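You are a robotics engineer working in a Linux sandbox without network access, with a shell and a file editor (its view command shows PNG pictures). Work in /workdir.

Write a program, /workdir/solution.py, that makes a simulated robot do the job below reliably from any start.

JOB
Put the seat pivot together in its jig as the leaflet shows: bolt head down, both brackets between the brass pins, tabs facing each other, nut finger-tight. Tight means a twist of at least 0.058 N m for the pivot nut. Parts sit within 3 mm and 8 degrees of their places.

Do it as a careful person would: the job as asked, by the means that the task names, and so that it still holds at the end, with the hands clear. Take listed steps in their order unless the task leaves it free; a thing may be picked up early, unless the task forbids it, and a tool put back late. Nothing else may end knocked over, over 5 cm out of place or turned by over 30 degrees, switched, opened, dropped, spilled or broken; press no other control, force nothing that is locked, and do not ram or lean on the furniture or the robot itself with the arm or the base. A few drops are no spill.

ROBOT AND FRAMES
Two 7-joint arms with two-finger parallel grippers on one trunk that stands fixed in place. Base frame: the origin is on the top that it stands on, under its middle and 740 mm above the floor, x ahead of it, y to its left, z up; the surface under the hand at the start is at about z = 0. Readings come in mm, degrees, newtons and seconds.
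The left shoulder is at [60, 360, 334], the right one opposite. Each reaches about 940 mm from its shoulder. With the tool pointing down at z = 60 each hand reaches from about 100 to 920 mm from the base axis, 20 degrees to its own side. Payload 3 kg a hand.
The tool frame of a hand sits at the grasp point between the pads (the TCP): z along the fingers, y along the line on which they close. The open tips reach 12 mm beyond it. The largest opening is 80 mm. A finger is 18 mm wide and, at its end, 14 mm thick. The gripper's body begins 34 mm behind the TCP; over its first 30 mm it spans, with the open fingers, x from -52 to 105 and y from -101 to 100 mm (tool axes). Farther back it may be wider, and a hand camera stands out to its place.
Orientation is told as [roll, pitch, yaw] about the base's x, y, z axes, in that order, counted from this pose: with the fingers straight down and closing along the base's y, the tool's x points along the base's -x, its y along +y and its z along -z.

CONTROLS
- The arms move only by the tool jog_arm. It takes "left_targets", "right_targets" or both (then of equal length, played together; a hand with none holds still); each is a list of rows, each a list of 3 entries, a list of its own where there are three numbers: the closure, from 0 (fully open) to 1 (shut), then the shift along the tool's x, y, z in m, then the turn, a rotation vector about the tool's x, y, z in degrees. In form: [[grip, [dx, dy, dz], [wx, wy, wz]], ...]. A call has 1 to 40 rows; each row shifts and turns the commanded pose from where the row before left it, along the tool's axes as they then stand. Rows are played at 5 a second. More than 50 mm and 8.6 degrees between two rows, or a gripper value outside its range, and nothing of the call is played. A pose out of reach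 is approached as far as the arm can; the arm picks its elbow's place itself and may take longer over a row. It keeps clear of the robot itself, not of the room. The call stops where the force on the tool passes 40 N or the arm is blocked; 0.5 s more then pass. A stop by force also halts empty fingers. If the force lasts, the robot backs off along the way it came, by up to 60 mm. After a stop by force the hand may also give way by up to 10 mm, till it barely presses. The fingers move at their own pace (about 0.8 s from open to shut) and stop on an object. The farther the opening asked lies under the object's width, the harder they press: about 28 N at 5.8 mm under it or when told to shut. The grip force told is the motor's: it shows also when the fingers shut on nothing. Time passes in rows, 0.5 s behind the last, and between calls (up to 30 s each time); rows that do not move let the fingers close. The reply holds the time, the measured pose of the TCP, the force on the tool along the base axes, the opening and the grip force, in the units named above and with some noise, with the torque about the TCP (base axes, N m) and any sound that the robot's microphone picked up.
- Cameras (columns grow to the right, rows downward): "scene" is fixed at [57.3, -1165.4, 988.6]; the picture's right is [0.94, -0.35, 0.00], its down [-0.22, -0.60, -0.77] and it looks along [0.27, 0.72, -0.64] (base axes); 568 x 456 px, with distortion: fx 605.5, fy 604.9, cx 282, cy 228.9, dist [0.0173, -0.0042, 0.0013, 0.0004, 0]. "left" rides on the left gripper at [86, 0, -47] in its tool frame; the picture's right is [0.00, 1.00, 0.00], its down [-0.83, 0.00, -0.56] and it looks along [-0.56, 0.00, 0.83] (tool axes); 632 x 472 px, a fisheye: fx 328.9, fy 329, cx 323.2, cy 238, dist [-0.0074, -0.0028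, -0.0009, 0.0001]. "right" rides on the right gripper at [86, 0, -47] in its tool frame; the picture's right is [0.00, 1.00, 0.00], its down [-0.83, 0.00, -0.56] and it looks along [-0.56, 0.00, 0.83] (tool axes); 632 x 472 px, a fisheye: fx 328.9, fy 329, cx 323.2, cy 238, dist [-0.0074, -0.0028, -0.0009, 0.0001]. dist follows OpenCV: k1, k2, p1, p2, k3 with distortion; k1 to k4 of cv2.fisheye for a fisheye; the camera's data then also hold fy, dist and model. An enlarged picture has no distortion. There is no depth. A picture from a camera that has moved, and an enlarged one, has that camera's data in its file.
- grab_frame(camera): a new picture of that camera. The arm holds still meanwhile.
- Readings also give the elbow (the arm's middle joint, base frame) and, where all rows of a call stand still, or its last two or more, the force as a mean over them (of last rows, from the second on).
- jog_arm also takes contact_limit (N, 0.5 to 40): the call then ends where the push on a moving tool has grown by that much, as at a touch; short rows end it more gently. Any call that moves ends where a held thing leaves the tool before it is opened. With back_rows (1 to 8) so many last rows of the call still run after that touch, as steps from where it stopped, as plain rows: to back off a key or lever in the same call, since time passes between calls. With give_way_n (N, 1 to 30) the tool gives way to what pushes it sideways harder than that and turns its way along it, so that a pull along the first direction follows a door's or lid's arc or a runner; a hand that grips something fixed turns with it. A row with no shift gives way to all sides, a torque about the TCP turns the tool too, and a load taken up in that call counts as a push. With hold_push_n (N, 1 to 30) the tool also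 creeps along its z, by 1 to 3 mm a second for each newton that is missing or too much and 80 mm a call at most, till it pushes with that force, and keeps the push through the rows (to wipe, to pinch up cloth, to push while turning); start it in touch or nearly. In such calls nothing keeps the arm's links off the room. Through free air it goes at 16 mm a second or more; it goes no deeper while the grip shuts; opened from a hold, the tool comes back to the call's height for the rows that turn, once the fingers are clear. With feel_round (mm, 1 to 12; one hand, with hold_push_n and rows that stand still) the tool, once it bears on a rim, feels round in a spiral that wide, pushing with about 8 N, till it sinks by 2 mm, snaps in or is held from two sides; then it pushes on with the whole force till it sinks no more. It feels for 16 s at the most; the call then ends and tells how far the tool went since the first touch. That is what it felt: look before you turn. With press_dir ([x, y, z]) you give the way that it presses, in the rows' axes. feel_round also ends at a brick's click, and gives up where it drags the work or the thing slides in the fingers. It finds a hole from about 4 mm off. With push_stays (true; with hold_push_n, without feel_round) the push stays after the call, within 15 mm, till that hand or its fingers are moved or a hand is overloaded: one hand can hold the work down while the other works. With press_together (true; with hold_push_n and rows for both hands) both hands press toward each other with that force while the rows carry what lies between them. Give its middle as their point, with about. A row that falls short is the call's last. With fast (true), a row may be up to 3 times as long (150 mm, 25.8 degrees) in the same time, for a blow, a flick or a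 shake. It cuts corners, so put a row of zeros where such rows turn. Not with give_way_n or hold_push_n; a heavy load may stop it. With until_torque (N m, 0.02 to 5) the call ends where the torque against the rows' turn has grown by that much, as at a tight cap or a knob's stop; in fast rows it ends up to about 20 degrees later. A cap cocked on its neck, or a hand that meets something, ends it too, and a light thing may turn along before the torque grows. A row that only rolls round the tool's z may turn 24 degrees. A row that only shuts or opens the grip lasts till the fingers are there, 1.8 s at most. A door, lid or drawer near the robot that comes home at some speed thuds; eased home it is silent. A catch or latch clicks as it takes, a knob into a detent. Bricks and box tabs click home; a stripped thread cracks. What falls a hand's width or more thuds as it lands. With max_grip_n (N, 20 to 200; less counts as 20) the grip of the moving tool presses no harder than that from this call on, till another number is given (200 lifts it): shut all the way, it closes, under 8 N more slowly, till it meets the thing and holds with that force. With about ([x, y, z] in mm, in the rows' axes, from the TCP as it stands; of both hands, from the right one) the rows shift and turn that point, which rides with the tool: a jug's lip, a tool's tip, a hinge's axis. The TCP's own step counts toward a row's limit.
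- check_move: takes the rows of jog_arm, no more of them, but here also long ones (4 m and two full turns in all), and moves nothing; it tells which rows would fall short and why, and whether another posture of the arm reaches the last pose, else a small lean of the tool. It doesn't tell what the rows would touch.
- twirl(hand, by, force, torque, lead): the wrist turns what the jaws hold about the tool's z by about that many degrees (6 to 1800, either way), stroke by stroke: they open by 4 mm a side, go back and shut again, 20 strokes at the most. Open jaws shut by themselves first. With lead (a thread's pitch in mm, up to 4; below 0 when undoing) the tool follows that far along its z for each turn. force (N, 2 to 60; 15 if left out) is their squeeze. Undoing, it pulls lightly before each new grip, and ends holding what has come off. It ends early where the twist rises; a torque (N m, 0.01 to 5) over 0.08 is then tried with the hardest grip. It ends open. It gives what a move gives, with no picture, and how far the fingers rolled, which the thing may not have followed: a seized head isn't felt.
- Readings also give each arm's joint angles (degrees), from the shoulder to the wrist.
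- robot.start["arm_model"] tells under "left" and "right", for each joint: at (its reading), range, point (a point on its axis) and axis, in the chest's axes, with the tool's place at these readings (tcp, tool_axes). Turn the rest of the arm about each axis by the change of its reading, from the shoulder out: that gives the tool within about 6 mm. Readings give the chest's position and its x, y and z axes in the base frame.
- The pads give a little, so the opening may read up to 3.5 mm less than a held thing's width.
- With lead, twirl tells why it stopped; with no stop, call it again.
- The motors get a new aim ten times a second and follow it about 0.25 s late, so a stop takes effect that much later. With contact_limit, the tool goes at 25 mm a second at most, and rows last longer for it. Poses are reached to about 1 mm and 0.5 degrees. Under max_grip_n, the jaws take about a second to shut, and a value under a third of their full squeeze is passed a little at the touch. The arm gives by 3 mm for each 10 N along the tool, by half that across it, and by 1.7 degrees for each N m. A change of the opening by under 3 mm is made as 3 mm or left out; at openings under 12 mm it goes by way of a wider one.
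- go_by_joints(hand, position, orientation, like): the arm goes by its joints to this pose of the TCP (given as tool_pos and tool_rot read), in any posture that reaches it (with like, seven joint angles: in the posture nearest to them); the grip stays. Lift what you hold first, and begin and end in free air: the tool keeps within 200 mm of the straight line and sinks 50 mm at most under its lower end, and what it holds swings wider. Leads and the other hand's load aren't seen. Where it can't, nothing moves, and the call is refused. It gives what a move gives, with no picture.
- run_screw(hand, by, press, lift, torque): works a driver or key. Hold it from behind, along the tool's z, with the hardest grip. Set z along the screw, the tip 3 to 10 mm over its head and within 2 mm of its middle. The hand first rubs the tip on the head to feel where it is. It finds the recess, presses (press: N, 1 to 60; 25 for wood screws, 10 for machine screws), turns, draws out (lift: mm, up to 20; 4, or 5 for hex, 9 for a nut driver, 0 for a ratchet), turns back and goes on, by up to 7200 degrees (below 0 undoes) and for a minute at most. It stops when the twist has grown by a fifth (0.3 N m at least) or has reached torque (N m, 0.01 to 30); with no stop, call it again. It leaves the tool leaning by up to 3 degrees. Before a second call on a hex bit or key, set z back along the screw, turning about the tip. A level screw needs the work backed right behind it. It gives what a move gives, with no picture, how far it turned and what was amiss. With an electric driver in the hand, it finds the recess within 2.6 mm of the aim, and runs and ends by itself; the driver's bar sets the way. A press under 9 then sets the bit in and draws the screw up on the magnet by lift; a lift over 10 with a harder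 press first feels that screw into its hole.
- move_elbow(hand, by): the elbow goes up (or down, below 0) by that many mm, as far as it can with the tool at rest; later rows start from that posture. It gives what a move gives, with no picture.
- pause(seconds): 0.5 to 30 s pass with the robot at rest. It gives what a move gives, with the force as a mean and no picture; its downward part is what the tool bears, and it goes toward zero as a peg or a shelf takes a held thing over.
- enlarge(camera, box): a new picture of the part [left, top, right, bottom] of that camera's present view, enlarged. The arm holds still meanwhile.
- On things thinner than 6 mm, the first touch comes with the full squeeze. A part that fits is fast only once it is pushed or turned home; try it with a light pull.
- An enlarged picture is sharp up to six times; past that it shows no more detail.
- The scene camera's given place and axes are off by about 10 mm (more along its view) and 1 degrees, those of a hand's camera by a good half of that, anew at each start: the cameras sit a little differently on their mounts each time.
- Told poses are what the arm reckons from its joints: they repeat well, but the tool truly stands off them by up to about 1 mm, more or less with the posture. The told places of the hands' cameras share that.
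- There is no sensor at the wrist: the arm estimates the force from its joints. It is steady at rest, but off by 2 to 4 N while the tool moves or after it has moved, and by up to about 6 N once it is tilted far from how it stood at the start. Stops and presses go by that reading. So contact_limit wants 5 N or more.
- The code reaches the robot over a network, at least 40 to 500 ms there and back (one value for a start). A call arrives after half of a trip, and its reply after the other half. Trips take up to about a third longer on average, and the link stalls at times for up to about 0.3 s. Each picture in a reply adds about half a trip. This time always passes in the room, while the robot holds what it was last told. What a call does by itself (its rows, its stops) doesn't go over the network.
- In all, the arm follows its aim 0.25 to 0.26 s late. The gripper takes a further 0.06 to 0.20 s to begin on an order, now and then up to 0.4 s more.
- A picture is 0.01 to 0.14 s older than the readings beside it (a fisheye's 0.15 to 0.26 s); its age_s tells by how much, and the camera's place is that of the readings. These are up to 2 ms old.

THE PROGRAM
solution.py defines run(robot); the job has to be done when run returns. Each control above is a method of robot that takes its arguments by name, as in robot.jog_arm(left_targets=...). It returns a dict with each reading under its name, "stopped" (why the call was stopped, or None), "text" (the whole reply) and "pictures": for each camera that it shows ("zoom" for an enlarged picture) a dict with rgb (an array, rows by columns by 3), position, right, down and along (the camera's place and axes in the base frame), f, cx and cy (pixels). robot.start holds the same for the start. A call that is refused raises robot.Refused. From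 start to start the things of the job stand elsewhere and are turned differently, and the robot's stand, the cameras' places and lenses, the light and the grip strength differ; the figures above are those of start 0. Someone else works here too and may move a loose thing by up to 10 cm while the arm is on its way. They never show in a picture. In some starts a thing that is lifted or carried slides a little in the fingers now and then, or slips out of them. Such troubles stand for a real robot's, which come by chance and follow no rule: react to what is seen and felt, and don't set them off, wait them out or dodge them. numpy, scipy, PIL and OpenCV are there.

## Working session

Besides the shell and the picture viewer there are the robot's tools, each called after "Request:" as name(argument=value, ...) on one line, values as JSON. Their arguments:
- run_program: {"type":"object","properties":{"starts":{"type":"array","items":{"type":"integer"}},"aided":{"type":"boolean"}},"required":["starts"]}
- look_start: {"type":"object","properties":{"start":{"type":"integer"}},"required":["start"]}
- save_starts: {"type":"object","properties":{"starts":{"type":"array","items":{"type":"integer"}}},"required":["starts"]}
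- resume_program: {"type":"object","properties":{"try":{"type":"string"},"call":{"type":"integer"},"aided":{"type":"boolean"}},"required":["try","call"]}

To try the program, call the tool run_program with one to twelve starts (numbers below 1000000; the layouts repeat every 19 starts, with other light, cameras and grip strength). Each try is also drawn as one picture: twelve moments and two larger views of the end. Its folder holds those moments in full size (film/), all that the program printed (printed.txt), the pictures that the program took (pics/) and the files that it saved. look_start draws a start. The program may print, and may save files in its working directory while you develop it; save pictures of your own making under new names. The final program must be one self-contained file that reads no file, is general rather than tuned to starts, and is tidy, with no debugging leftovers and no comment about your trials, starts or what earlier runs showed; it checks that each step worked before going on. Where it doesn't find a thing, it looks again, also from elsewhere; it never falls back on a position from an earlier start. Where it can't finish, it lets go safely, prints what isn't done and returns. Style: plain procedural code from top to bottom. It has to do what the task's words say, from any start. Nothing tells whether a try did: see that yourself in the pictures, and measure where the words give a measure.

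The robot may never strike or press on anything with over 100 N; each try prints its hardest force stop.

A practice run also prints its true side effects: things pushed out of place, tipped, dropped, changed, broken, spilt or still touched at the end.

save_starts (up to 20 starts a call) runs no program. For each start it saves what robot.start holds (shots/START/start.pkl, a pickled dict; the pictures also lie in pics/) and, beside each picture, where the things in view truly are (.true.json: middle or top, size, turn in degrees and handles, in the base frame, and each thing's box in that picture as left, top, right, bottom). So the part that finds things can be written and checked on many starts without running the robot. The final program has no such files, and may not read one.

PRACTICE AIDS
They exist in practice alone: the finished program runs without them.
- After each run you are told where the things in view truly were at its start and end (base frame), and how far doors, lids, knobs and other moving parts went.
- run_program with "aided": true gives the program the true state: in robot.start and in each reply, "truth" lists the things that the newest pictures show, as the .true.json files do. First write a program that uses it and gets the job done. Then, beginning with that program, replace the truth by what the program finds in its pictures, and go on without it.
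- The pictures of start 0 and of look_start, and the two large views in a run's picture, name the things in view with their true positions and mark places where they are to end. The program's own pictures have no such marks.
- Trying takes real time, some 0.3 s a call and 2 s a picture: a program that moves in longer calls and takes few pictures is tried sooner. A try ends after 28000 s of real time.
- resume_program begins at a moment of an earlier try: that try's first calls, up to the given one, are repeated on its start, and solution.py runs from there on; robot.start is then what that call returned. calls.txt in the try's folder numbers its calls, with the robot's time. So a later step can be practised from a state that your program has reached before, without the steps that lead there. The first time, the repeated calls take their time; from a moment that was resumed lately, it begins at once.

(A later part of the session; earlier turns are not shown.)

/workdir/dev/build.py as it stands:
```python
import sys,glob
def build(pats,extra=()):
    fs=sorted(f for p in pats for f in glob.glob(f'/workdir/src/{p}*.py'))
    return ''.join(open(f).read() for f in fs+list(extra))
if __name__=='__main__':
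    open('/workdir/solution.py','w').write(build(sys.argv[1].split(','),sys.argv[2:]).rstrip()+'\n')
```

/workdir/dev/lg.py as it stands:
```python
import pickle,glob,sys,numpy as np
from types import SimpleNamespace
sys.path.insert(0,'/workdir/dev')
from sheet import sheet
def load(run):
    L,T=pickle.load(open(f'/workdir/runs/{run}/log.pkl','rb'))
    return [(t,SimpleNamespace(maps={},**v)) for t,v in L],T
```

```bash
cd /workdir && cat src/50_grasp* && cat dev/t.py dev/env.py
```

```text
# ---------------------------------------------------------------- choosing a grasp
#
# A hold is (drawback, pose of the tool in the part's frame, width between the fingers).

TABLE = [block((-300, -1200, -50), (1200, 1200, 0))]
HOVER = 20.0
SPARES = (8.0, 4.5)


def holds_about(drawback, frame, width, leans, depths, offsets=(0,)):
    """Holds from above the frame: the tool leans, and stands back and aside by so much."""
    return [(drawback + abs(lean) / 25 + 0.5 * rank + abs(offset) / 5,
             frame @ pointing_down((0, 0, 0), 0, lean) @ shift(offset, 0, -depth), width)
            for lean in leans for rank, depth in enumerate(depths) for offset in offsets]


def bracket_holds(kind):
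    """Holds across the edges of a bracket's strip and of its tab."""
    holds = []
    for way in (turn(), turn(z=180)):
        for length in np.r_[0:BEND_END + SECOND_LEG:6]:
            curved = np.clip(min(length - LEG + 9, BEND_END + 9 - length), 0, 9)
            bulge = curved ** 2 / 24
            drawback = 0.3 + 0.2 * bulge + 1.0 * (0 < curved < 9) + 1.5 * (length < 15)
            for roll in (0, 10, -10, 20, -20):
                sink = STRIP * np.sin(np.radians(abs(roll)))
                holds += holds_about(drawback + abs(roll) / 8,
                                     on_strip(length) @ shift(y=bulge / 2) @ turn(x=roll) @ way,
                                     2 * STRIP + bulge, (0, 15, -15, -30, -45),
                                     np.array([4, 7, 9.5, 11]) - sink)
        for length, drawback in ((11, 0.2), (17, 0.2), (22, 0.9)):
            for roll in (0, 10, -10):
                frame = on_strip(BEND_END + SECOND_LEG) @ turn(x=roll) @ way
                frame[:3, 3] = carry(tab_frame(1 if kind == "lower bracket" else -1), (length, 0, 0))
                holds += holds_about(drawback + abs(roll) / 8, frame, 2 * STRIP,
                                     (0, 8, 16, -8, -16, -30, -45),
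                                     (0, 4) if kind == "lower bracket" else (0, 4, 8, 12), (0, 3, -3))
    return holds


@cache
def holds_on(kind):
    """The ways to hold a part, the best first."""
    if kind == "bolt":
        holds = holds_about(0, shift(z=-16), 8.0, (0, -20, -45), (0,))
        for along, drawback in ((42, 0), (30, 0.3), (18, 1), (54, 1), (8, 4), (68, 4), (82, 4)):
            for lean, extra in ((-85, 0), (-76, 0), (-92, 1), (-110, 4), (-125, 5)):
                holds += holds_about(drawback + extra, shift(z=-along) @ turn(y=-lean), 8.0, (0,),
                                     (6, 8, 9.5, 11))
    elif kind == "nut":
        holds = holds_about(0, shift(z=1), 13.0, (0,), (9.2,), (0, 3, -3))
    elif kind in BRACKETS:
        holds = bracket_holds(kind)
    elif kind == "tube":
        holds = holds_about(0, shift(z=17), 22.0, (0, 15, -15, -30, -45), (0, 4))
        holds += holds_about(0, shift(z=10), 22.0, (-70, -80, -88), (3, 6, 8.5), (0, 7, -7))
    else:
        depths = (4, 7, 9.5, 11.2) if kind == "washer" else (7.9, 9.5, 11.5, 13.5)
        width = 2 * RADIUS[kind]
        holds = holds_about(0, np.eye(4), width, (0, 15, -15, -30, -45), depths, (0, 4, -4))
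        holds += holds_about(0, np.eye(4), width, (-70, -80), (5, 7, 9), (0, 4, -4, 7, -7))
    return sorted(holds, key=lambda hold: hold[0])


def look_alikes(kind, pose):
    """The poses in which the part would look the same as at pose."""
    if kind in BRACKETS:
        return [pose]
    if kind == "nut":
        return [pose @ turn(z=yaw) for yaw in range(30, 390, 60)]
    if tilt_of(pose) > 5:
        pose = pose @ turn(z=-np.degrees(np.arctan2(pose[2, 0], pose[2, 1])) + 90)
    flips = (0,) if kind == "bolt" else (0, 180)
    return [pose @ turn(x=flip) @ turn(z=yaw) for flip in flips for yaw in range(0, 360, 15)]


def seat_at(step):
    """Where the part of this step of the leaflet belongs."""
    if step == 0:
        return the("jig").pose @ shift(z=POCKET_FLOOR + BOLT_LENGTH)
    below = sum(HEIGHT[kind] for kind in ORDER[1:step])
    return the("jig").pose @ shift(z=PLATE_TOP + below + HEIGHT[ORDER[step]] / 2)


def seat_of(kind):
    """Where the bolt, or else the next part, belongs."""
    return seat_at(ORDER.index(kind, 0 if kind == "bolt" else steps_done()))


def steps_done():
    return sum(thing.fitted for thing in state.things)


def entry_height(kind):
    """How far above its seat the part is when it first meets the pocket or the bolt."""
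    if kind == "bolt":
        return PLATE_TOP - POCKET_FLOOR
    return POCKET_FLOOR + BOLT_LENGTH - seat_of(kind)[2, 3] + HEIGHT[kind] / 2


@cache
def hand_skin(opening, margin):
    """Points on the fingers, and on the hand's body grown by margin."""
    body = [(frame, half + margin, radius + margin) for frame, half, radius in HAND_BODY]
    return np.vstack([skin(fingers(opening), 3.5), skin(body, 6.5)])


def backed_off(tool, distance):
    """The tool drawn back along the steepest line that keeps between the fingers."""
    way = unit(UP - tool[:3, 1] * tool[2, 1])
    return shift(*distance * way) @ tool


def ways_to_take(thing, hold, opening, solids):
    """A list of (drawback, poses from above the part to lifted), for one hold."""
    points = hand_skin(opening, 2)
    itself = placed(thing.pose, SOLIDS[thing.kind])
    ways = []
    for pose in look_alikes(thing.kind, thing.pose):
        tool = pose @ hold
        lean = 180 - tilt_of(tool)
        if lean > 55 or any(hand_room(points[::n], [tool], solids, 2) < 1 for n in (12, 1)):
            continue
        room = hand_room(points, [backed_off(tool, d) for d in (6, 14, 26, 45)], solids, 8)
        if room > 1.2 and hand_room(points, [backed_off(tool, d) for d in (0, 12, 25)], itself) > 1:
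            ways.append((2.5 * max(0, 1 - room / 7) + (lean / 40) ** 2,
                         [backed_off(tool, 50), tool, shift(z=45) @ tool]))
    return sorted(ways, key=lambda way: way[0])


def surroundings(thing):
    return near_to(obstacles([thing]) + TABLE, thing.pose[:3, 3], 280)


def ways_to_put(kind, hold, width, margin, seats=None):
    """A list of (drawback, poses from above the jig to where the part is let go)."""
    seat, entry = seat_of(kind), entry_height(kind)
    points, solids = hand_skin(width + 8, margin), obstacles() + TABLE
    may_drop = {"washer": entry - 12, "spacer": entry - 12, "tube": 30, "lower bracket": 40}.get(kind, 0)
    ways = []
    for pose in seats or look_alikes(kind, seat):
        tool = pose @ hold
        if tilt_of(tool) < 95:
            continue
        heights = np.r_[np.arange(entry + HOVER, 0, -5), 0]
        near = near_to(solids, np.array([carry(shift(z=z) @ tool, points) for z in heights[[0, -1]]]), 12)
        drop, least = np.inf, 10.0
        for z in heights:
            room = hand_room(points, [shift(z=z) @ tool], near, 12)
            if room + 1.5 * (z < 3) < 1 + margin / 2:
                break
            drop, least = z, min(least, room + 10 * (z < max(0, may_drop) + 9))
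        if drop > max(0, may_drop):
            continue
        hover = shift(z=heights[0]) @ tool
        target = carry(seat, (0, 0, entry - HEIGHT[kind] / 2)) if kind != "bolt" else carry(
            seat, (0, 0, entry - BOLT_LENGTH))
        hides = obstruction(carry(hover, CAMERA_PLACE), target, solids_of("jig")) > 0
        tight = 1 - least / 10
        ways.append((drop / (12 if kind in BRACKETS else 100) + 2 * hides + 2 * tight, [hover, shift(z=drop) @ tool]))
    return sorted(ways, key=lambda way: way[0])


def easiest(hand, ways, bound=np.inf):
    """The way that has the least drawback for this arm: (drawback, poses)."""
    best = (np.inf, None)
    ranked = sorted((drawback + np.linalg.norm(twist_of(inverse(turn(y=180)) @ poses[0])) / 400, i)
                    for i, (drawback, poses) in enumerate(ways))
    for drawback, i in ranked:
        if drawback + 1.0 > min(best[0], bound):
            break
        cost = drawback + best_posture(hand, ways[i][1])[0]
        if cost < best[0]:
            best = (cost, ways[i][1])
    return best


def plan_grasp(thing, for_jig):
    """The best grasp: hand, poses, width and opening. It may have to suit the jig as well."""
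    best, solids = SimpleNamespace(cost=np.inf), surroundings(thing)
    options = [(drawback + 2 * SPARES.index(spare), hold, width, width + spare)
               for drawback, hold, width in holds_on(thing.kind) for spare in SPARES]
    for drawback, hold, width, opening in sorted(options, key=lambda option: option[0]):
        if drawback + 1.5 > best.cost:
            break
        takes = ways_to_take(thing, hold, opening, solids)
        if not takes or drawback + takes[0][0] + 1.5 > best.cost:
            continue
        puts = ways_to_put(thing.kind, hold, width, 3) if for_jig else [(0, None)]
        if not puts:
            continue
        for hand, cost in zip(hands_for(thing.pose[:3, 3]), (drawback, drawback + 0.5)):
            take, poses = easiest(hand, takes, best.cost - cost - puts[0][0] - 0.5)
            cost += take
            if poses is not None and for_jig:
                cost += easiest(hand, puts, best.cost - cost)[0]
            if cost < best.cost:
                best = SimpleNamespace(cost=cost, hand=hand, poses=poses, width=width, opening=opening)
    note("grasp cost", best.cost)
    return best if np.isfinite(best.cost) else None


def hemmed_in_later(thing):
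    """Whether the growing stack would make this part much harder to grasp than it is now."""
    turn_comes = len(ORDER) - 1 - ORDER[::-1].index(thing.kind)
    stack = [solid for step in range(turn_comes)
             for solid in placed(seat_at(step), SOLIDS[ORDER[step]])]

    def least_drawback(solids):
        best = np.inf
        for drawback, hold, width in holds_on(thing.kind):
            if drawback < best:
                takes = ways_to_take(thing, hold, width + SPARES[0], solids)
                best = min([best] + [drawback + take[0] for take in takes])
        return best

    solids = surroundings(thing)
    return least_drawback(solids + stack) > least_drawback(solids) + 1.5


def ways_to_set_down(hand, tool):
    """A list of (drawback, poses) that set the held part on the open table, tool tilted so."""
    held = state.held[hand]
    middle = middle_of(held.kind, tool @ held.pose)
    lowest = carry(tool @ held.pose, skin(SOLIDS[held.kind], 3))[:, 2].min()
    lowest_of_hand = carry(tool, hand_skin(held.width + 8, 2))[:, 2].min() - 1
    if lowest - lowest_of_hand > 4:
        return []
    grid = np.array([(x, y, 5.0) for x in range(260, 561, 30) for y in range(-540, 361, 30)])
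    wanted = 110 if held.kind in BRACKETS + ("bolt",) else 65
    gaps = np.minimum(distance_to(obstacles(), grid),
                      distance_to(solids_of("jig", "leaflet"), grid) - 45)
    costs = 8 * np.maximum(1 - gaps / wanted, 0) + np.linalg.norm(grid - middle, axis=1) / 300
    points, ways = hand_points(hand, 6), []
    for i in np.argsort(costs)[[0, 1, 2, 4, 7, 11, 16, 22]]:
        for yaw in range(0, 360, 45):
            down = (shift(*grid[i, :2], -min(lowest, lowest_of_hand)) @ turn(z=yaw)
                    @ shift(*-middle[:2]) @ tool)
            poses = [shift(z=45) @ down, down, cleared(down, held.kind)]
            if hand_room(points, poses, obstacles()) > 12:
                ways.append((costs[i], poses))
    return ways


def cleared(tool, kind):
    """Where the tool goes once it has let go of a part that it has set down."""
    return backed_off(tool, 45) if kind in SMALL else shift(z=15) @ tool @ shift(z=-45)


def plan_to_set_down(hand):
    """The poses that set the held part down: the bolt on its head, anything else as it lay."""
    held = state.held[hand]
    as_it_lay = held.taken_from @ inverse(held.pose)
    if held.kind == "bolt" and not is_lying(held.taken_from):
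        return [shift(z=45) @ as_it_lay, as_it_lay, shift(z=45) @ as_it_lay]
    tools = [as_it_lay, held.taken_at]
    if held.kind == "bolt":
        tools.insert(0, shift(*held.taken_from[:3, 3]) @ inverse(held.pose))
    for tool in tools:
        poses = easiest(hand, ways_to_set_down(hand, tool))[1]
        if poses is not None:
            return poses
    raise Setback("there is no place to set the %s down" % held.kind)


exec(open('/workdir/dev/env.py').read())
import glob,re
for run in ['028_start8','028_start12','027_start19','027_start22','027_start24']:
    tr=[l for l in open(f'/workdir/runs/{run}/truth.txt') if 'bolt' in l][-1].strip()
    n=[re.search(r'\[(\d+)\]',l).group(1) for l in open(f'/workdir/runs/{run}/notes.txt') if 'around' in l][0]
    fs=sorted(glob.glob(f'/workdir/runs/{run}/state_*'),key=lambda f:int(f.split('_')[-1][:-4]))
    v,_=noted(f'{run}/n/{int(n):03d}.pkl'); state.things=[t for t in state.things if t.kind!='bolt']
    t0=time.time(); S=sorted(bolt_sightings([v]),key=lambda s:-s[0])
    print(run,tr,[(round(m,2),middle_of(k,p).round().tolist(),round(tilt_of(p))) for m,k,p in S[:3]],round(time.time()-t0))
    for h in HANDS: state.reading[h+'_joint angles']=READY
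    if is_lying(S[0][2]):
        t=add_thing('bolt',S[0][2]); t0=time.time(); p=plan_grasp(t,False)
        if p:
            H=inverse(t.pose)@p.poses[1]; print('  ',p.hand,H[:3,3].round(),round(tilt_of(H)),H[2,0].round(1),round(time.time()-t0))
            forget(t); state.held[p.hand]=SimpleNamespace(kind=t.kind,width=p.width,pose=inverse(H),taken_at=p.poses[1],taken_from=t.pose)
            q=plan_to_set_down(p.hand); P=q[1]@inverse(H); print('  ',P[:3,3].round(),round(tilt_of(P)),best_posture(p.hand,q),round(time.time()-t0))
import sys,pickle,time,os
sys.path.insert(0,'/workdir/dev')
from build import build
from lg import *
exec(compile(build(os.environ.get('PARTS','0,1,2,3,4,5,6').split(',')),'<src>','exec'))
np.set_printoptions(precision=1,suppress=True,linewidth=170)
def setup(i):
    begin(SimpleNamespace(start=pickle.load(open(f'/workdir/shots/{i%19}/start.pkl','rb'))))
def survey_log(i): setup(i); return load('%s_start%d'%('006' if i<10 else '007',i))
def draw(view,items,blockers=(),gamma=0.7):
    im=(255*(view.rgb/255.)**gamma).astype(np.uint8).copy()
    for j,(kind,pose) in enumerate(items):
        e=shown_edges(view,kind,pose,list(blockers))
        for u in pixels_of(view,carry(pose,e[:,:3])): cv2.circle(im,(int(u[0]*16),int(u[1]*16)),16,[(0,255,0),(255,0,255),(255,255,0),(0,255,255)][j%4],-1,cv2.LINE_AA,4)
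    return im
def truths(T,name): return [t for t in T if name in t['name']]
def cal_log(run):
    setup(int(run.split('start')[1])); L,T=load(run); m,th=pickle.load(open(f'/workdir/runs/{run}/state.pkl','rb'))
    state.mount=m; state.things=[SimpleNamespace(kind=k,pose=p,fitted=False) for k,p in th if k in SOLIDS]; return L,T
def bright(v,g=0.7): return (255*(v.rgb/255.)**g).astype(np.uint8)
def rough_log(i):
    """survey log with the mounts roughly fitted to the true boards"""
    L,T=survey_log(i); f=f'/workdir/dev/cache/rough{i}.pkl'
    if not os.path.exists(f):
        W=[v for t,v in L if t=='wide']; th=[]
        for h,kind,V in(('left','board',W[:2]),('right','rest',W[2:])):
            t=truths(T,{'rest':'bracket rest'}.get(kind,kind))[0]; p=shift(*t['centre'][:2])@turn(z=t['yaw'])
            q=max([refine([v],kind,search([v],kind,[p],30,2)[0][1],ON_TABLE,3) for v in V],key=lambda r:r[0])[1]
            state.mount[h]=shift(*V[0].told[:3,:3].T@(p[:3,3]-q[:3,3])); refine(V,kind,p,(.3,.3,0,0,0,.3),4,mount_play=1,rounds=20); th.append((kind,p))
        th+=[('leaflet',find_fixture(W[1:3],"leaflet",270,range(-120,-60,2),0,4)[1]),('jig',find_fixture(W[1:3],'jig',0,range(-100,-80,2),14,3)[1])]
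        os.makedirs('/workdir/dev/cache',exist_ok=True); pickle.dump((state.mount,th),open(f,'wb'))
    state.mount,th=pickle.load(open(f,'rb')); state.things=[SimpleNamespace(kind=k,pose=p,fitted=False) for k,p in th]; return L,T
def note(*a): print(*a)
def zooms(L):
    S=[v for t,v in L if t=='survey']
    for j,v in enumerate(S): v.target=np.array([(210,480)[j%2],v.told[1,3],0])
    return S
def restore(path):
    """load a state_<call>.pkl snapshot"""
    import re
    setup(int(re.search(r'start(\d+)',path).group(1))); d=pickle.load(open('/workdir/runs/'+path,'rb'))
    for k,v in d.items(): setattr(state,k,v)
def noted(path):
    """load an annotated view n/NNN.pkl -> view, items"""
    import re
    setup(int(re.search(r'start(\d+)',path).group(1))); v,items,m,th,a=pickle.load(open('/workdir/runs/'+path,'rb'))
    state.mount=m; state.things=[SimpleNamespace(**t) for t in th]; return SimpleNamespace(maps={},**v),items
```

```bash
cd /workdir && cat src/35_vision* src/15_shapes* | grep -v '^$'
```

```text
# ---------------------------------------------------------------- measuring in pictures
def tone_of(view, blur):
    """The picture's log colours, in which an edge is as strong in shade as in the sun."""
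    if blur not in view.maps:
        view.maps[blur] = cv2.GaussianBlur(np.log(view.rgb.astype(np.float32) + 15), (0, 0), blur)
    return view.maps[blur]
def own_hand(view):
    return placed(view.tool, HAND_BODY[:1] + fingers(view.opening))
def hidden(solids, eye, points, depth):
    """Which points are seen from eye only through more than depth of a solid."""
    result = np.zeros(len(points), bool)
    start = points + 1.5 * unit(eye - points)
    for solid in solids:
        frame, half, _ = solid
        local = (start - frame[:3, 3]) @ frame[:3, :3]
        run = (eye - start) @ frame[:3, :3] + 1e-9
        one, two = (-half + depth - local) / run, (half - depth - local) / run
        enter = np.maximum(np.minimum(one, two).max(1), 0)
        leave = np.minimum(np.maximum(one, two).min(1), 1)
        hit = np.flatnonzero((enter < leave) & ~result)
        if len(hit):
            parts = np.linspace(enter[hit], leave[hit], 7)[1:-1, :, None]
            inside = distance_to([solid], start[hit] + parts * (eye - start[hit]))
            result[hit] = inside.min(0) < -depth
    return result
def facing(edges, eye):
    """The edges that face the eye, which is given in their own frame."""
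    sight = eye - edges[:, :3]
    first, second = (edges[:, 6:9] * sight).sum(1) > 0, (edges[:, 9:12] * sight).sum(1) > 0
    return edges[np.where(edges[:, 12] > 0, first != second, first | second)]
def shown_edges(view, kind, pose, blockers):
    """The edges of a thing at pose that this view shows, in the thing's frame."""
    eye = camera_of(view)[:3, 3]
    edges = facing(EDGES[kind], carry(inverse(pose), eye))
    points = carry(pose, edges[:, :3])
    keep = in_frame(view, pixels_of(view, points))
    edges, points = edges[keep], points[keep]
    return edges[~(hidden(placed(pose, SOLIDS[kind]), eye, points, 0.6)
                   | hidden(blockers + own_hand(view), eye, points, -0.5))]
def plan_of(view, plane, count, cell, screens=()):
    """The picture laid onto the x-y plane of a pose, and where that plane is truly seen."""
    ticks = cell * np.arange(-count, count + 1)
    grid = carry(plane, np.stack(np.broadcast_arrays(ticks[None], ticks[:, None], 0), -1))
    pixels = pixels_of(view, grid).astype(np.float32)
    eye = camera_of(view)[:3, 3]
    shrink = cell * view.focal[0] / np.linalg.norm(plane[:3, 3] - eye)
    tone = tone_of(view, float(np.clip(round(shrink * 0.8) / 2, 0.5, 6)))
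    plan = cv2.remap(tone, pixels[..., 0], pixels[..., 1], cv2.INTER_LINEAR,
                     borderMode=cv2.BORDER_REPLICATE)
    coarse = grid[::3, ::3]
    covered = hidden(own_hand(view) + list(screens), eye, coarse.reshape(-1, 3), -0.5)
    covered = np.kron(covered.reshape(coarse.shape[:2]), np.ones((3, 3), bool))
    covered = covered[:len(ticks), :len(ticks)]
    return plan, in_frame(view, pixels, 2) & ~covered
def gradients(plan):
    """The squares and the product of the colour gradient's two components."""
    plan = cv2.GaussianBlur(plan, (0, 0), 0.6)
    gx, gy = cv2.Scharr(plan, -1, 1, 0) / 16, cv2.Scharr(plan, -1, 0, 1) / 16
    return (gx * gx).sum(2), (gx * gy).sum(2), (gy * gy).sum(2)
def edge_maps(plan, seen):
    """For twelve directions: how well each cell shows an edge that runs that way."""
    xx, xy, yy = gradients(plan)
    strength = (xx + yy) / (xx + yy + 0.2 ** 2)
    across = np.arctan2(2 * xy, xx - yy) / 2
    maps = np.stack([strength * np.sin(across - a) ** 12 for a in np.arange(12) * np.pi / 12])
    maps = [(m + cv2.dilate(m, np.ones((3, 3)))) / 2 for m in maps.astype(np.float32)]
    maps = maps - 0.7 * np.mean(maps, 0)
    return np.where(seen, maps, 0.1).astype(np.float32)
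def search(views, kind, poses, reach, cell, count=1, plane=None, blockers=None, screens=()):
    """Slide the thing, in each of the poses, up to reach along a plane (a level one if none
    is given). Returns the best places as (score, pose)."""
    if plane is None:
        plane = shift(*carry(poses[0], EDGES[kind][:, :3].mean(0)))
    to_plane, slide = inverse(plane), int(np.ceil(reach / cell))
    templates = []
    for view in views:
        eye = carry(to_plane, camera_of(view)[:3, 3])
        templates.append([])
        for pose in poses:
            edges = (shown_edges(view, kind, pose, blockers) if blockers is not None else
                     facing(EDGES[kind], carry(inverse(pose), camera_of(view)[:3, 3])))
            edges = moved_edges(to_plane @ pose, edges)
            ends = np.stack([edges[:, :3], edges[:, :3] + 0.1 * edges[:, 3:6]]) - eye
            ends = eye[:2] - ends[..., :2] * eye[2] / ends[..., 2:]
            way = np.arctan2(*(ends[1] - ends[0]).T[::-1]) * 12 / np.pi
            rows = np.c_[np.round(way) % 12, np.round(ends[0] / cell)].astype(int)
            rows = rows[np.sort(np.unique(rows, axis=0, return_index=True)[1])]
            templates[-1].append(rows[::1 + len(rows) // 130])
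    size = max(np.abs(rows[:, 1:]).max(initial=0) for each in templates for rows in each)
    maps = [edge_maps(*plan_of(view, plane, size + slide, cell, screens)) for view in views]
    found = []
    for i, pose in enumerate(poses):
        score = np.zeros((2 * slide + 1,) * 2, np.float32)
        for layers, each in zip(maps, templates):
            for way, x, y in each[i] + (0, size, size):
                score += layers[way, y:y + 2 * slide + 1, x:x + 2 * slide + 1]
        score /= max(1, sum(len(each[i]) for each in templates))
        for _ in range(min(count, 3)):
            y, x = np.unravel_index(score.argmax(), score.shape)
            found.append((float(score[y, x]), plane @ shift(cell * (x - slide), cell * (y - slide))
                          @ to_plane @ pose))
            score[max(0, y - 4):y + 5, max(0, x - 4):x + 5] = -1
    best = []
    for score, pose in sorted(found, key=lambda pair: -pair[0]):
        if all(apart(kind, pose, other) > 3 * cell for _, other in best):
            best.append((score, pose))
            if len(best) == count:
                break
    return best
def apart(kind, one, other):
    """How far the thing's points lie apart in two poses, at the most."""
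    points = EDGES[kind][::25, :3]
    return np.linalg.norm(carry(one, points) - carry(other, points), axis=1).max()
def edge_offsets(view, pixels, normals, sigma):
    """Look for edges across the model's. Returns their offsets, weights and supports."""
    blur = float(np.clip(round(sigma / 2) / 2, 1, 3))
    step = 0.6 * blur
    marks = step * np.arange(-int(3 * sigma / step) - 3, int(3 * sigma / step) + 4)
    sideways = np.c_[-normals[:, 1], normals[:, 0]]
    lines = []
    for side in (-3, -1.5, 0, 1.5, 3):
        at = pixels[:, None] + marks[:, None] * normals[:, None] + side * sideways[:, None]
        at = at.astype(np.float32)
        lines.append(cv2.remap(tone_of(view, blur), at[..., 0], at[..., 1], cv2.INTER_CUBIC,
                               borderMode=cv2.BORDER_REPLICATE))
    profile = np.mean(lines, 0)
    slope = np.linalg.norm(profile[:, 2:] - profile[:, :-2], axis=2) * 2.1
    slant = np.linalg.norm(lines[3] - lines[1], axis=2)[:, 2:-2] * 0.83 * blur
    before, here, after = slope[:, :-2], slope[:, 1:-1], slope[:, 2:]
    peak = (here > before) & (here >= after)
    offset = marks[2:-2] + peak * step / 2 * (before - after) / np.minimum(
        before - 2 * here + after, -1e-9)
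    votes = peak * here ** 2 / (here ** 2 + 0.12 ** 2 + (2.5 * slant) ** 2)
    votes *= np.exp(-offset ** 2 / (2 * sigma ** 2))
    total = votes.sum(1) + 1e-9
    mean = (votes * offset).sum(1) / total
    spread = (votes * (offset - mean[:, None]) ** 2).sum(1) / total
    return mean, total / (total + 0.2) / (1 + spread / (0.5 * sigma) ** 2), votes.max(1)
def nudged(pose, change):
    return pose @ shift(*change[:3]) @ turn(*change[3:6])
def refine(views, kind, pose, slack, start, blockers=(), about=None, mount_play=0.0, rounds=12,
           wobble=0.35):
    """Fit the thing's edges to those in the pictures, from at most about start mm off.
    slack tells how far it may shift along and turn about the axes of the pose about (its
    own if none is given). Several views may each be off by about wobble mm. With mount_play
    the camera's seat on its hand is fitted too. Returns the share of the edges that the
    pictures bear out, and the pose.
    """
    hand = views[0].hand
    mount = state.mount[hand]
    about = pose if about is None else about
    inner = inverse(about) @ pose
    wobble *= len(views) > 1
    prior = np.r_[slack, mount_play * np.array([6, 6, 6, 0.7, 0.7, 0.7]), [wobble] * 2 * len(views)]
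    free = np.flatnonzero(prior)
    x, support = np.zeros(len(prior)), [0.0]
    for done in np.minimum(1, np.arange(rounds) / (rounds - 3)):
        now = nudged(about, x) @ inner
        square, pull, support = np.diag(prior[free] ** -2.0), -x[free] / prior[free] ** 2, []
        for k, view in enumerate(views):
            edges = shown_edges(view, kind, now, list(blockers))
            if len(edges) < 8:
                continue
            seen = moved_edges(inverse(camera_of(view)) @ now, edges)
            scale = view.focal[0] / np.median(seen[:, 2])
            pixels = project(view, seen[:, :3])
            runs = (project(view, seen[:, :3] + 0.01 * seen[:, 3:6]) - pixels) / 0.01 / scale
            normals = unit(runs)[:, ::-1] * (-1, 1)
            rates = normals[:, :, None] * view.focal[0] / seen[:, 2:3, None]
            rates = np.c_[rates[..., 0], -(rates[..., 0] * seen[:, :2]).sum(1) / seen[:, 2]]
            own = rates @ (inverse(camera_of(view)) @ nudged(about, x))[:3, :3]
            slopes = np.zeros((len(edges), len(prior)))
            slopes[:, :3] = rates @ (inverse(camera_of(view)) @ about)[:3, :3]
            slopes[:, 3:6] = np.radians(np.cross(carry(inner, edges[:, :3]), own))
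            slopes[:, 6:12] = -np.c_[rates, np.radians(np.cross(seen[:, :3], rates))]
            slopes[:, 12 + 2 * k:14 + 2 * k] = scale * normals
            finest = max(1.0, 0.13 * scale)
            sigma = max(finest, start * scale) ** (1 - done) * finest ** done
            offsets, weights, votes = edge_offsets(
                view, pixels + scale * x[12 + 2 * k:14 + 2 * k], normals, sigma)
            weights *= np.minimum(1, (runs ** 2).sum(1) * 4) / sigma ** 2
            square += slopes[:, free].T @ (weights[:, None] * slopes[:, free])
            pull += slopes[:, free].T @ (weights * offsets)
            support += list(votes)
        x[free] += np.linalg.solve(square, pull)
        state.mount[hand] = nudged(mount, x[6:12])
    return float(np.sum(support) / (len(support) + 10)), nudged(about, x) @ inner
def cell_for(view, point):
    return max(0.45, 2.2 * np.linalg.norm(camera_of(view)[:3, 3] - point) / view.focal[0])
def match(view, kind, poses, plane, reach, slack, blockers=(), about=None):
    """Search along the plane, then refine the first pose and the best finds about the plane's
    origin, or the pose about. Returns the best (support, pose)."""
    cell = cell_for(view, plane[:3, 3])
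    guesses = [poses[0]] + [pose for _, pose in search([view], kind, poses, reach, cell, 3, plane,
                                                       list(blockers))]
    about = shift(*plane[:3, 3]) if about is None else about
    fits = [refine([view], kind, guess, slack, 1.5 * cell, blockers,
                   guess @ inverse(poses[0]) @ about) for guess in guesses]
    return max(fits, key=lambda fit: fit[0] + 0.02 * (fit is fits[0]))
# ---------------------------------------------------------------- shapes of the things
#
# Each kind of thing has SOLIDS, to keep clear of, and EDGES, to be found in pictures.
# A row of edges holds a point, the tangent there, the normals of the two faces that
# meet there, and 1 if it shows only as the outline of a round face.
UP = np.array([0.0, 0.0, 1.0])
def edge_rows(points, tangents, first, second, smooth=0.0):
    parts = np.broadcast_arrays(points, unit(np.asarray(tangents, float)), first, second)
    return np.c_[np.hstack(parts), np.full(len(points), smooth)]
def moved_edges(pose, edges):
    turned = (edges[:, 3:12].reshape(-1, 3) @ pose[:3, :3].T).reshape(-1, 9)
    return np.c_[carry(pose, edges[:, :3]), turned, edges[:, 12]]
def arc(middle, radius, start, end, count):
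    angles = np.radians(np.linspace(start, end, count))
    return np.asarray(middle) + radius * np.c_[np.cos(angles), np.sin(angles)]
def rim(corners, height, spacing, face=UP):
    """Edges along a level line of corners that has the material on its left."""
    corners = np.c_[np.asarray(corners, float), np.full(len(corners), height)]
    along = np.r_[0, np.cumsum(np.linalg.norm(np.diff(corners, axis=0), axis=1))]
    count = max(2, round(along[-1] / spacing))
    marks = (np.arange(count) + 0.5) * along[-1] / count
    points = np.stack([np.interp(marks, along, column) for column in corners.T], 1)
    tangents = unit(np.diff(corners, axis=0))[np.searchsorted(along, marks) - 1]
    return edge_rows(points, tangents, np.cross(tangents, UP), face)
def slab(corners, bottom, top, spacing):
    return np.vstack([rim(corners, top, spacing), rim(corners, bottom, spacing, -UP)])
def rectangle(x0, y0, x1, y1):
    return [(x0, y0), (x1, y0), (x1, y1), (x0, y1), (x0, y0)]
def lathe(profile, spacing, x=0.0, y=0.0):
    """Edges of a round thing. The (radius, height) profile has the material on its left."""
    profile = np.array(profile, float)
    runs = np.diff(profile, axis=0)
    normals = unit(np.c_[runs[:, 1], -runs[:, 0]])
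    def swept(pair, degrees):
        return np.c_[pair[0] * np.cos(np.radians(degrees)), pair[0] * np.sin(np.radians(degrees)),
                     np.full(len(degrees), pair[1])]
    rows = []
    for i in range(1, len(runs)):
        round_ = np.linspace(0, 360, max(10, round(6.28 * profile[i, 0] / spacing)), False)
        rows.append(edge_rows(swept(profile[i], round_), swept((1, 0), round_ + 90),
                              swept(normals[i - 1], round_), swept(normals[i], round_)))
    round_ = np.arange(0, 360, 6.0)
    for start, run, normal in zip(profile, runs, normals):
        if run[1] > 3.5:
            count = int(np.clip(run[1] / spacing, 2, 20))
            for part in (np.arange(count) + 0.5) / count:
                rows.append(edge_rows(swept(start + part * run, round_), swept(run, round_),
                                      swept(normal, round_ - 3), swept(normal, round_ + 3), 1))
    return moved_edges(shift(x, y), np.vstack(rows))
def ring(radius, height, bevel, mouth):
    """Edges of a ring with a countersunk bore, about its middle."""
    half, sink = height / 2, mouth - 4.3
    upper = [(radius, half - bevel), (radius - bevel, half), (mouth, half),
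             (4.3, half - sink)]
    lower = [(r, -z) for r, z in upper[::-1]]
    return lathe([(4.3, 0)] + lower + upper + [(4.3, 0)], 1.3)
def hexagon(radius):
    return arc((0, 0), radius, 0, 360, 7)
def hex_corners(radius, bottom, top):
    """The upright edges of a hexagon."""
    heights = np.linspace(bottom, top, 5)[1:-1]
    return np.vstack([edge_rows(np.c_[np.tile(arc((0, 0), radius, a, a, 1), (3, 1)), heights], UP,
                                turn(z=a - 30)[:3, 0], turn(z=a + 30)[:3, 0])
                      for a in range(0, 360, 60)])
# The brackets: a strip that runs from the pivot hole along x, bends round to the left and
# ends in a tab. The origin is in the middle of the hole.
STRIP, THICK, LEG, BEND, SWEEP, SECOND_LEG = 10.5, 3.9, 42.0, 24.1, 130.0, 37.3
TAB_SLOPE, TAB_LENGTH = 60.0, 22.2
BEND_END = LEG + np.radians(SWEEP) * BEND
def on_strip(length):
    """The pose on a bracket's middle line this far from the hole, with x along the line."""
    angle = np.clip(np.degrees((length - LEG) / BEND), 0, SWEEP)
    return shift(min(length, LEG), BEND) @ turn(z=angle) @ shift(max(0, length - BEND_END), -BEND)
def tab_frame(tab_way):
    """The pose at the root of a tab that points up (1) or down (-1), with x along the tab."""
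    return on_strip(BEND_END + SECOND_LEG) @ turn(y=-tab_way * TAB_SLOPE)
def bracket(tab_way):
    """Edges and solids of a bracket."""
    line = [on_strip(s) for s in np.r_[np.linspace(LEG, BEND_END, 40), BEND_END + SECOND_LEG]]
    outline = np.vstack([[carry(pose, (0, STRIP, 0))[:2] for pose in line[::-1]],
                         arc((0, 0), STRIP, 90, 270, 20),
                         [carry(pose, (0, -STRIP, 0))[:2] for pose in line]])
    tab_outline = np.vstack([[(2, -STRIP)], arc((TAB_LENGTH, 0), STRIP, -90, 90, 20), [(2, STRIP)]])
    tab, half = tab_frame(tab_way), THICK / 2
    edges = np.vstack([
        slab(outline, -half, half, 2.5), slab(arc((0, 0), 4.22, 360, 0, 40), -half, half, 1.2),
        moved_edges(tab, slab(tab_outline, -half, half, 2.5)),
        moved_edges(tab, slab(arc((TAB_LENGTH, 0), 4.25, 360, 0, 40), -half, half, 2.5))])
    solids = [block((-STRIP, -STRIP, -half), (LEG + STRIP, STRIP, half), STRIP),
              block((0, -STRIP, -half), (SECOND_LEG, STRIP, half), 0, on_strip(BEND_END)),
              block((0, -STRIP, -half), (TAB_LENGTH, STRIP, half), 0, tab)]
    solids += placed(tab, [post(TAB_LENGTH, 0, STRIP, -half, half)])
    solids += [block((-STRIP, -STRIP, -half), (STRIP, STRIP, half), STRIP, on_strip(s))
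               for s in np.linspace(LEG, BEND_END, 7)[1:]]
    return edges, solids
# The jig's origin is on the table under the pocket, with x towards the pins.
PLATE_TOP, POCKET_FLOOR, PIN_TOP, BOLT_LENGTH = 15.8, 10.4, 112.0, 100.3
PINS = [(36.0, -15.3), (36.0, 15.3)]
SHEET = shift(y=-96.6, z=5.6) @ turn(x=60)
RIBS = [(-75.0, -26.0), (-20.0, -26.0)]
CUP = (-75.0, 20.0)
PEGS = [(x + along, y, top) for x, y in ((43.7, -27.5), (92.2, -11.7), (70.0, 33.4))
        for along, top in ((0, 42), (-130, 20))]
EDGES, SOLIDS = {}, {}
EDGES["lower bracket"], SOLIDS["lower bracket"] = bracket(1)
EDGES["upper bracket"], SOLIDS["upper bracket"] = bracket(-1)
EDGES["strip"] = EDGES["lower bracket"][EDGES["lower bracket"][:, 11] > 0.99]
RADIUS = {"washer": 12.0, "spacer": 8.9, "tube": 11.0, "nut": 8.5}
HEIGHT = {"washer": 4.5, "spacer": 11.0, "tube": 48.0, "nut": 9.0,
          "lower bracket": 4.4, "upper bracket": 4.2}
for name, bevel, mouth in (("washer", 0.4, 5.0), ("spacer", 0.5, 5.1), ("tube", 0.4, 5.3)):
    EDGES[name] = ring(RADIUS[name], HEIGHT[name], bevel, mouth)
    SOLIDS[name] = [post(0, 0, RADIUS[name], -HEIGHT[name] / 2, HEIGHT[name] / 2)]
EDGES["nut"] = np.vstack([
    lathe([(4.1, 0), (4.1, -3.9), (4.65, -4.5), (8.5, -4.5), (8.5, -3.4), (6.5, -2.2)], 1.3),
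    lathe([(7.5, 3.8), (6.3, 4.5), (4.65, 4.5), (4.1, 3.9), (4.1, 0)], 1.3),
    rim(hexagon(7.5), 4.2, 1.3), rim(hexagon(7.5), -2.3, 1.3, -UP), hex_corners(7.5, -2.5, 3.9)])
SOLIDS["nut"] = [post(0, 0, 8.5, -4.5, -3), post(0, 0, 7, -3, 4.5)]
# The bolt's origin is in the middle of its tip, and its head lies towards -z.
EDGES["bolt"] = np.vstack([
    lathe([(4, -95), (4, -24), (4, -1.1), (3.15, 0), (0, 0)], 1.2),
    slab(hexagon(7.5), 0.3 - BOLT_LENGTH, -95, 1.3), hex_corners(7.5, -BOLT_LENGTH, -95)])
EDGES["bolt"] = EDGES["bolt"][np.abs(EDGES["bolt"][:, 2] + 24) > 0.01]
SOLIDS["bolt"] = [post(0, 0, 4, -95, 0), post(0, 0, 7, -BOLT_LENGTH, -95)]
EDGES["jig"] = np.vstack(
    [rim(rectangle(-24, -24, 82, 66), PLATE_TOP, 4), rim(hexagon(7.7)[::-1], PLATE_TOP, 1.5),
     rim(rectangle(-59.7, -49.7, 109.7, 79.7), 9.8, 10)]
    + [rim(arc((x, y), 5.3, 0, 360, 30), 12, 3) for x in (-49, 99) for y in (-39, 69)]
    + [lathe([(3.9, 30), (3.9, 102)], 6, x, y) for x, y in PINS])
SOLIDS["jig"] = ([block((-60, -50, 0), (110, 80, 10)), block((-24, -24, 10), (82, 66, PLATE_TOP))]
                 + [post(x, y, 5.3, 10, 13) for x in (-49, 99) for y in (-39, 69)]
                 + [post(x, y, 4, PLATE_TOP, PIN_TOP) for x, y in PINS])
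EDGES["board"] = np.vstack(
    [slab(rectangle(-110, -55, 110, 55), 0, 8, 6), rim(arc(CUP, 16, 0, 360, 40), 30, 3),
     rim(arc(CUP, 8.25, 360, 0, 40), 30, 3)]
    + [rim(rectangle(x - 5, y - 18, x + 5, y + 18), 16, 5) for x, y in RIBS])
SOLIDS["board"] = ([block((-110, -55, 0), (110, 55, 8)), post(*CUP, 16, 8, 30)]
                   + [block((x - 5, y - 18, 8), (x + 5, y + 18, 16)) for x, y in RIBS])
EDGES["rest"] = np.vstack([slab(rectangle(-122.5, -47.5, 122.5, 47.5), 0, 8, 6),
                           moved_edges(shift(-103, -27.5, 22), EDGES["strip"][::3])]
                          + [lathe([(6, 12), (6, top), (0, top)], 3, x, y) for x, y, top in PEGS[::2]])
SOLIDS["rest"] = ([block((-122.5, -47.5, 0), (122.5, 47.5, 8))]
                  + [post(x, y, 6, 8, top) for x, y, top in PEGS])
EDGES["leaflet"] = moved_edges(SHEET, rim([(-210, 200), (-210, 0), (210, 0), (210, 200)], 0, 6))
SOLIDS["leaflet"] = [block((-211, 0, -60), (211, 298, 0), pose=SHEET),
                     block((-211, -97, 0), (211, 0, 6)),
                     block((-211, -50, 0), (211, 100, 86)), block((-211, 0, 0), (211, 100, 173))]
```

```bash
cd /workdir && cat dev/dbg.py; cat drops.json; cat resume.txt; ls runs | tail -30 | tr '\n' ' '
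```

```text
import pickle,time,os,traceback,sys
SEEN=set(); LOG=[]; CALLS=[0]; T0=time.time()
np.set_printoptions(precision=2,suppress=True,linewidth=170)
def _fmt(a): return '%.2f'%a if isinstance(a,float) else str(a)
def _draw(view,items):
    im=(255*(view.rgb/255.)**.7).astype(np.uint8).copy()
    for j,(kind,pose) in enumerate(items):
        e=shown_edges(view,kind,pose,[])
        for u in pixels_of(view,carry(pose,e[:,:3])): cv2.circle(im,(int(u[0]*16),int(u[1]*16)),14,[(0,255,0),(255,0,255)][j%2],-1,cv2.LINE_AA,4)
    return im
def note(*a,view=None,items=()):
    tag=''
    if view is not None:
        os.makedirs('n',exist_ok=True); n=len(LOG); LOG.append(1); tag='[%d]'%n
        cv2.imwrite('n/%03d.jpg'%n,_draw(view,items)[...,::-1])
        pickle.dump(({k:x for k,x in vars(view).items() if k!='maps'},items,dict(state.mount),[vars(t) for t in state.things],a),open('n/%03d.pkl'%n,'wb'))
    open('notes.txt','a').write(' '.join(['c%d %.0fs'%(CALLS[0],state.reading['clock']),tag]+[_fmt(x) for x in a])+'\n')
_print=print
NP=[0]
def print(*a):
    note('PRINT',*a); NP[0]+=1
    if NP[0]>16: raise RuntimeError('dev: too many setbacks')
    if str(a[0]).startswith(('Not done','The seat','CRASH')): _print(*a)
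_command=command
def command(name,**a):
    r=_command(name,**a); CALLS[0]+=1
    for t in r.get('truth') or []:
        k=(t['name'],tuple(np.round(t.get('centre',[0])).astype(int)),round(t.get('tilt',0)/5)*5)
        if k not in SEEN: SEEN.add(k); open('truth.txt','a').write('c%d %s %s yaw %.0f tilt %.0f\n'%(CALLS[0],t['name'],[int(x) for x in k[1]],t.get('yaw',0),t.get('tilt',0)))
    if r.get('stopped') and name!='twirl' and 'contact_limit' not in a: note('STOPPED',name,r['stopped'][:90],joints_of('left'),joints_of('right'),a.get('like',''))
    return r
def _snap(tag):
    pickle.dump({k:v for k,v in vars(state).items() if k not in('robot','reading')}|{'start':state.robot.start,'reading':{k:v for k,v in state.reading.items() if k!='pictures'}},open('state_%d.pkl'%CALLS[0],'wb')); note('=====',tag,'cpu %.0f real %.0f'%(time.process_time(),time.time()-T0))
_fit=fit
def fit(step): _snap('fit '+ORDER[step]); return _fit(step)
_clear=clear_the_jig
def clear_the_jig(): _snap('clear'); return _clear()
_put_in_place=put_in_place
def put_in_place(hand): _snap('put '+hand); return _put_in_place(hand)
_run=run
def resume(robot):
    """dev: go on from the snapshot named in /workdir/resume.txt"""
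    f=open('/workdir/resume.txt').read().strip(); d=pickle.load(open('/workdir/runs/'+f,'rb')); CALLS[0]=int(f.split('_')[-1][:-4])
    st=pickle.load(open('/workdir/shots/%d/start.pkl'%(int(f.split('start')[1].split('/')[0])%19),'rb'))
    class R:
        def __getattr__(s,k): return d.get('start',st) if k=='start' else getattr(robot,k)
    state.unreached={h:[] for h in HANDS}; state.lost_at=None; state.bumps=0; state.duds=[]; state.tight=False
    for k,v in d.items(): setattr(state,k,v)
    state.robot=R(); state.reading=robot.start if 'left_tool_pos' in robot.start else state.reading
    if os.path.exists('/workdir/exp.py'): return exec(open('/workdir/exp.py').read(),globals())
    for h in HANDS:
        if state.held[h] is not None:
            try: put_in_place(h); make_sure([t for t in state.things if t.fitted][-1])
            except Setback as e: print(e); recover()
    if not steps_done(): persist('clearing',clear_the_jig)
    for step in range(steps_done(),9): persist(ORDER[step],fit,step)
    finish()
def run(robot):
    try: resume(robot) if robot.start['clock']>1 else _run(robot)
    except Exception: note(traceback.format_exc()[-900:]); _print('CRASH')
    note('END cpu %.0f real %.0f'%(time.process_time(),time.time()-T0))
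import re,json
DROPS=json.load(open('/workdir/drops.json')).get(re.search(r'start(\d+)',os.getcwd()).group(1),[])
_by_joints=by_joints
def by_joints(hand,joints):
    r=_by_joints(hand,joints)
    if r and state.held[hand] is not None and steps_done() in DROPS and tool_pose(hand)[2,3]>100:
        DROPS.remove(steps_done()); way=tool_pose(hand)[:3,:3].T@unit((the('jig').pose-tool_pose(hand))[:3,3]*(1,1,0))*0.02
        state.grip[hand]=1-(state.held[hand].width+14)/80; note('FORCED DROP',state.held[hand].kind,tool_pose(hand)[:3,3])
        play(hand,[[state.grip[hand],way.tolist(),[0,0,0]]]*3); raise Setback('forced drop')
    return r
{"19":[0,3,8],"22":[0,1,5,8],"24":[0,2,7,8]}
025_start1/state_106.pkl
022_start1 023_start1 024_start7 025_start1 025_start4 025_start5 025_start6 025_start7 025_start8 026_start1 027_start1 027_start10 027_start19 027_start22 027_start24 027_start6 027_start8 027_start9 028_start1 028_start11 028_start12 028_start13 028_start14 028_start15 028_start16 028_start17 028_start18 028_start2 028_start8 029_start7 
```

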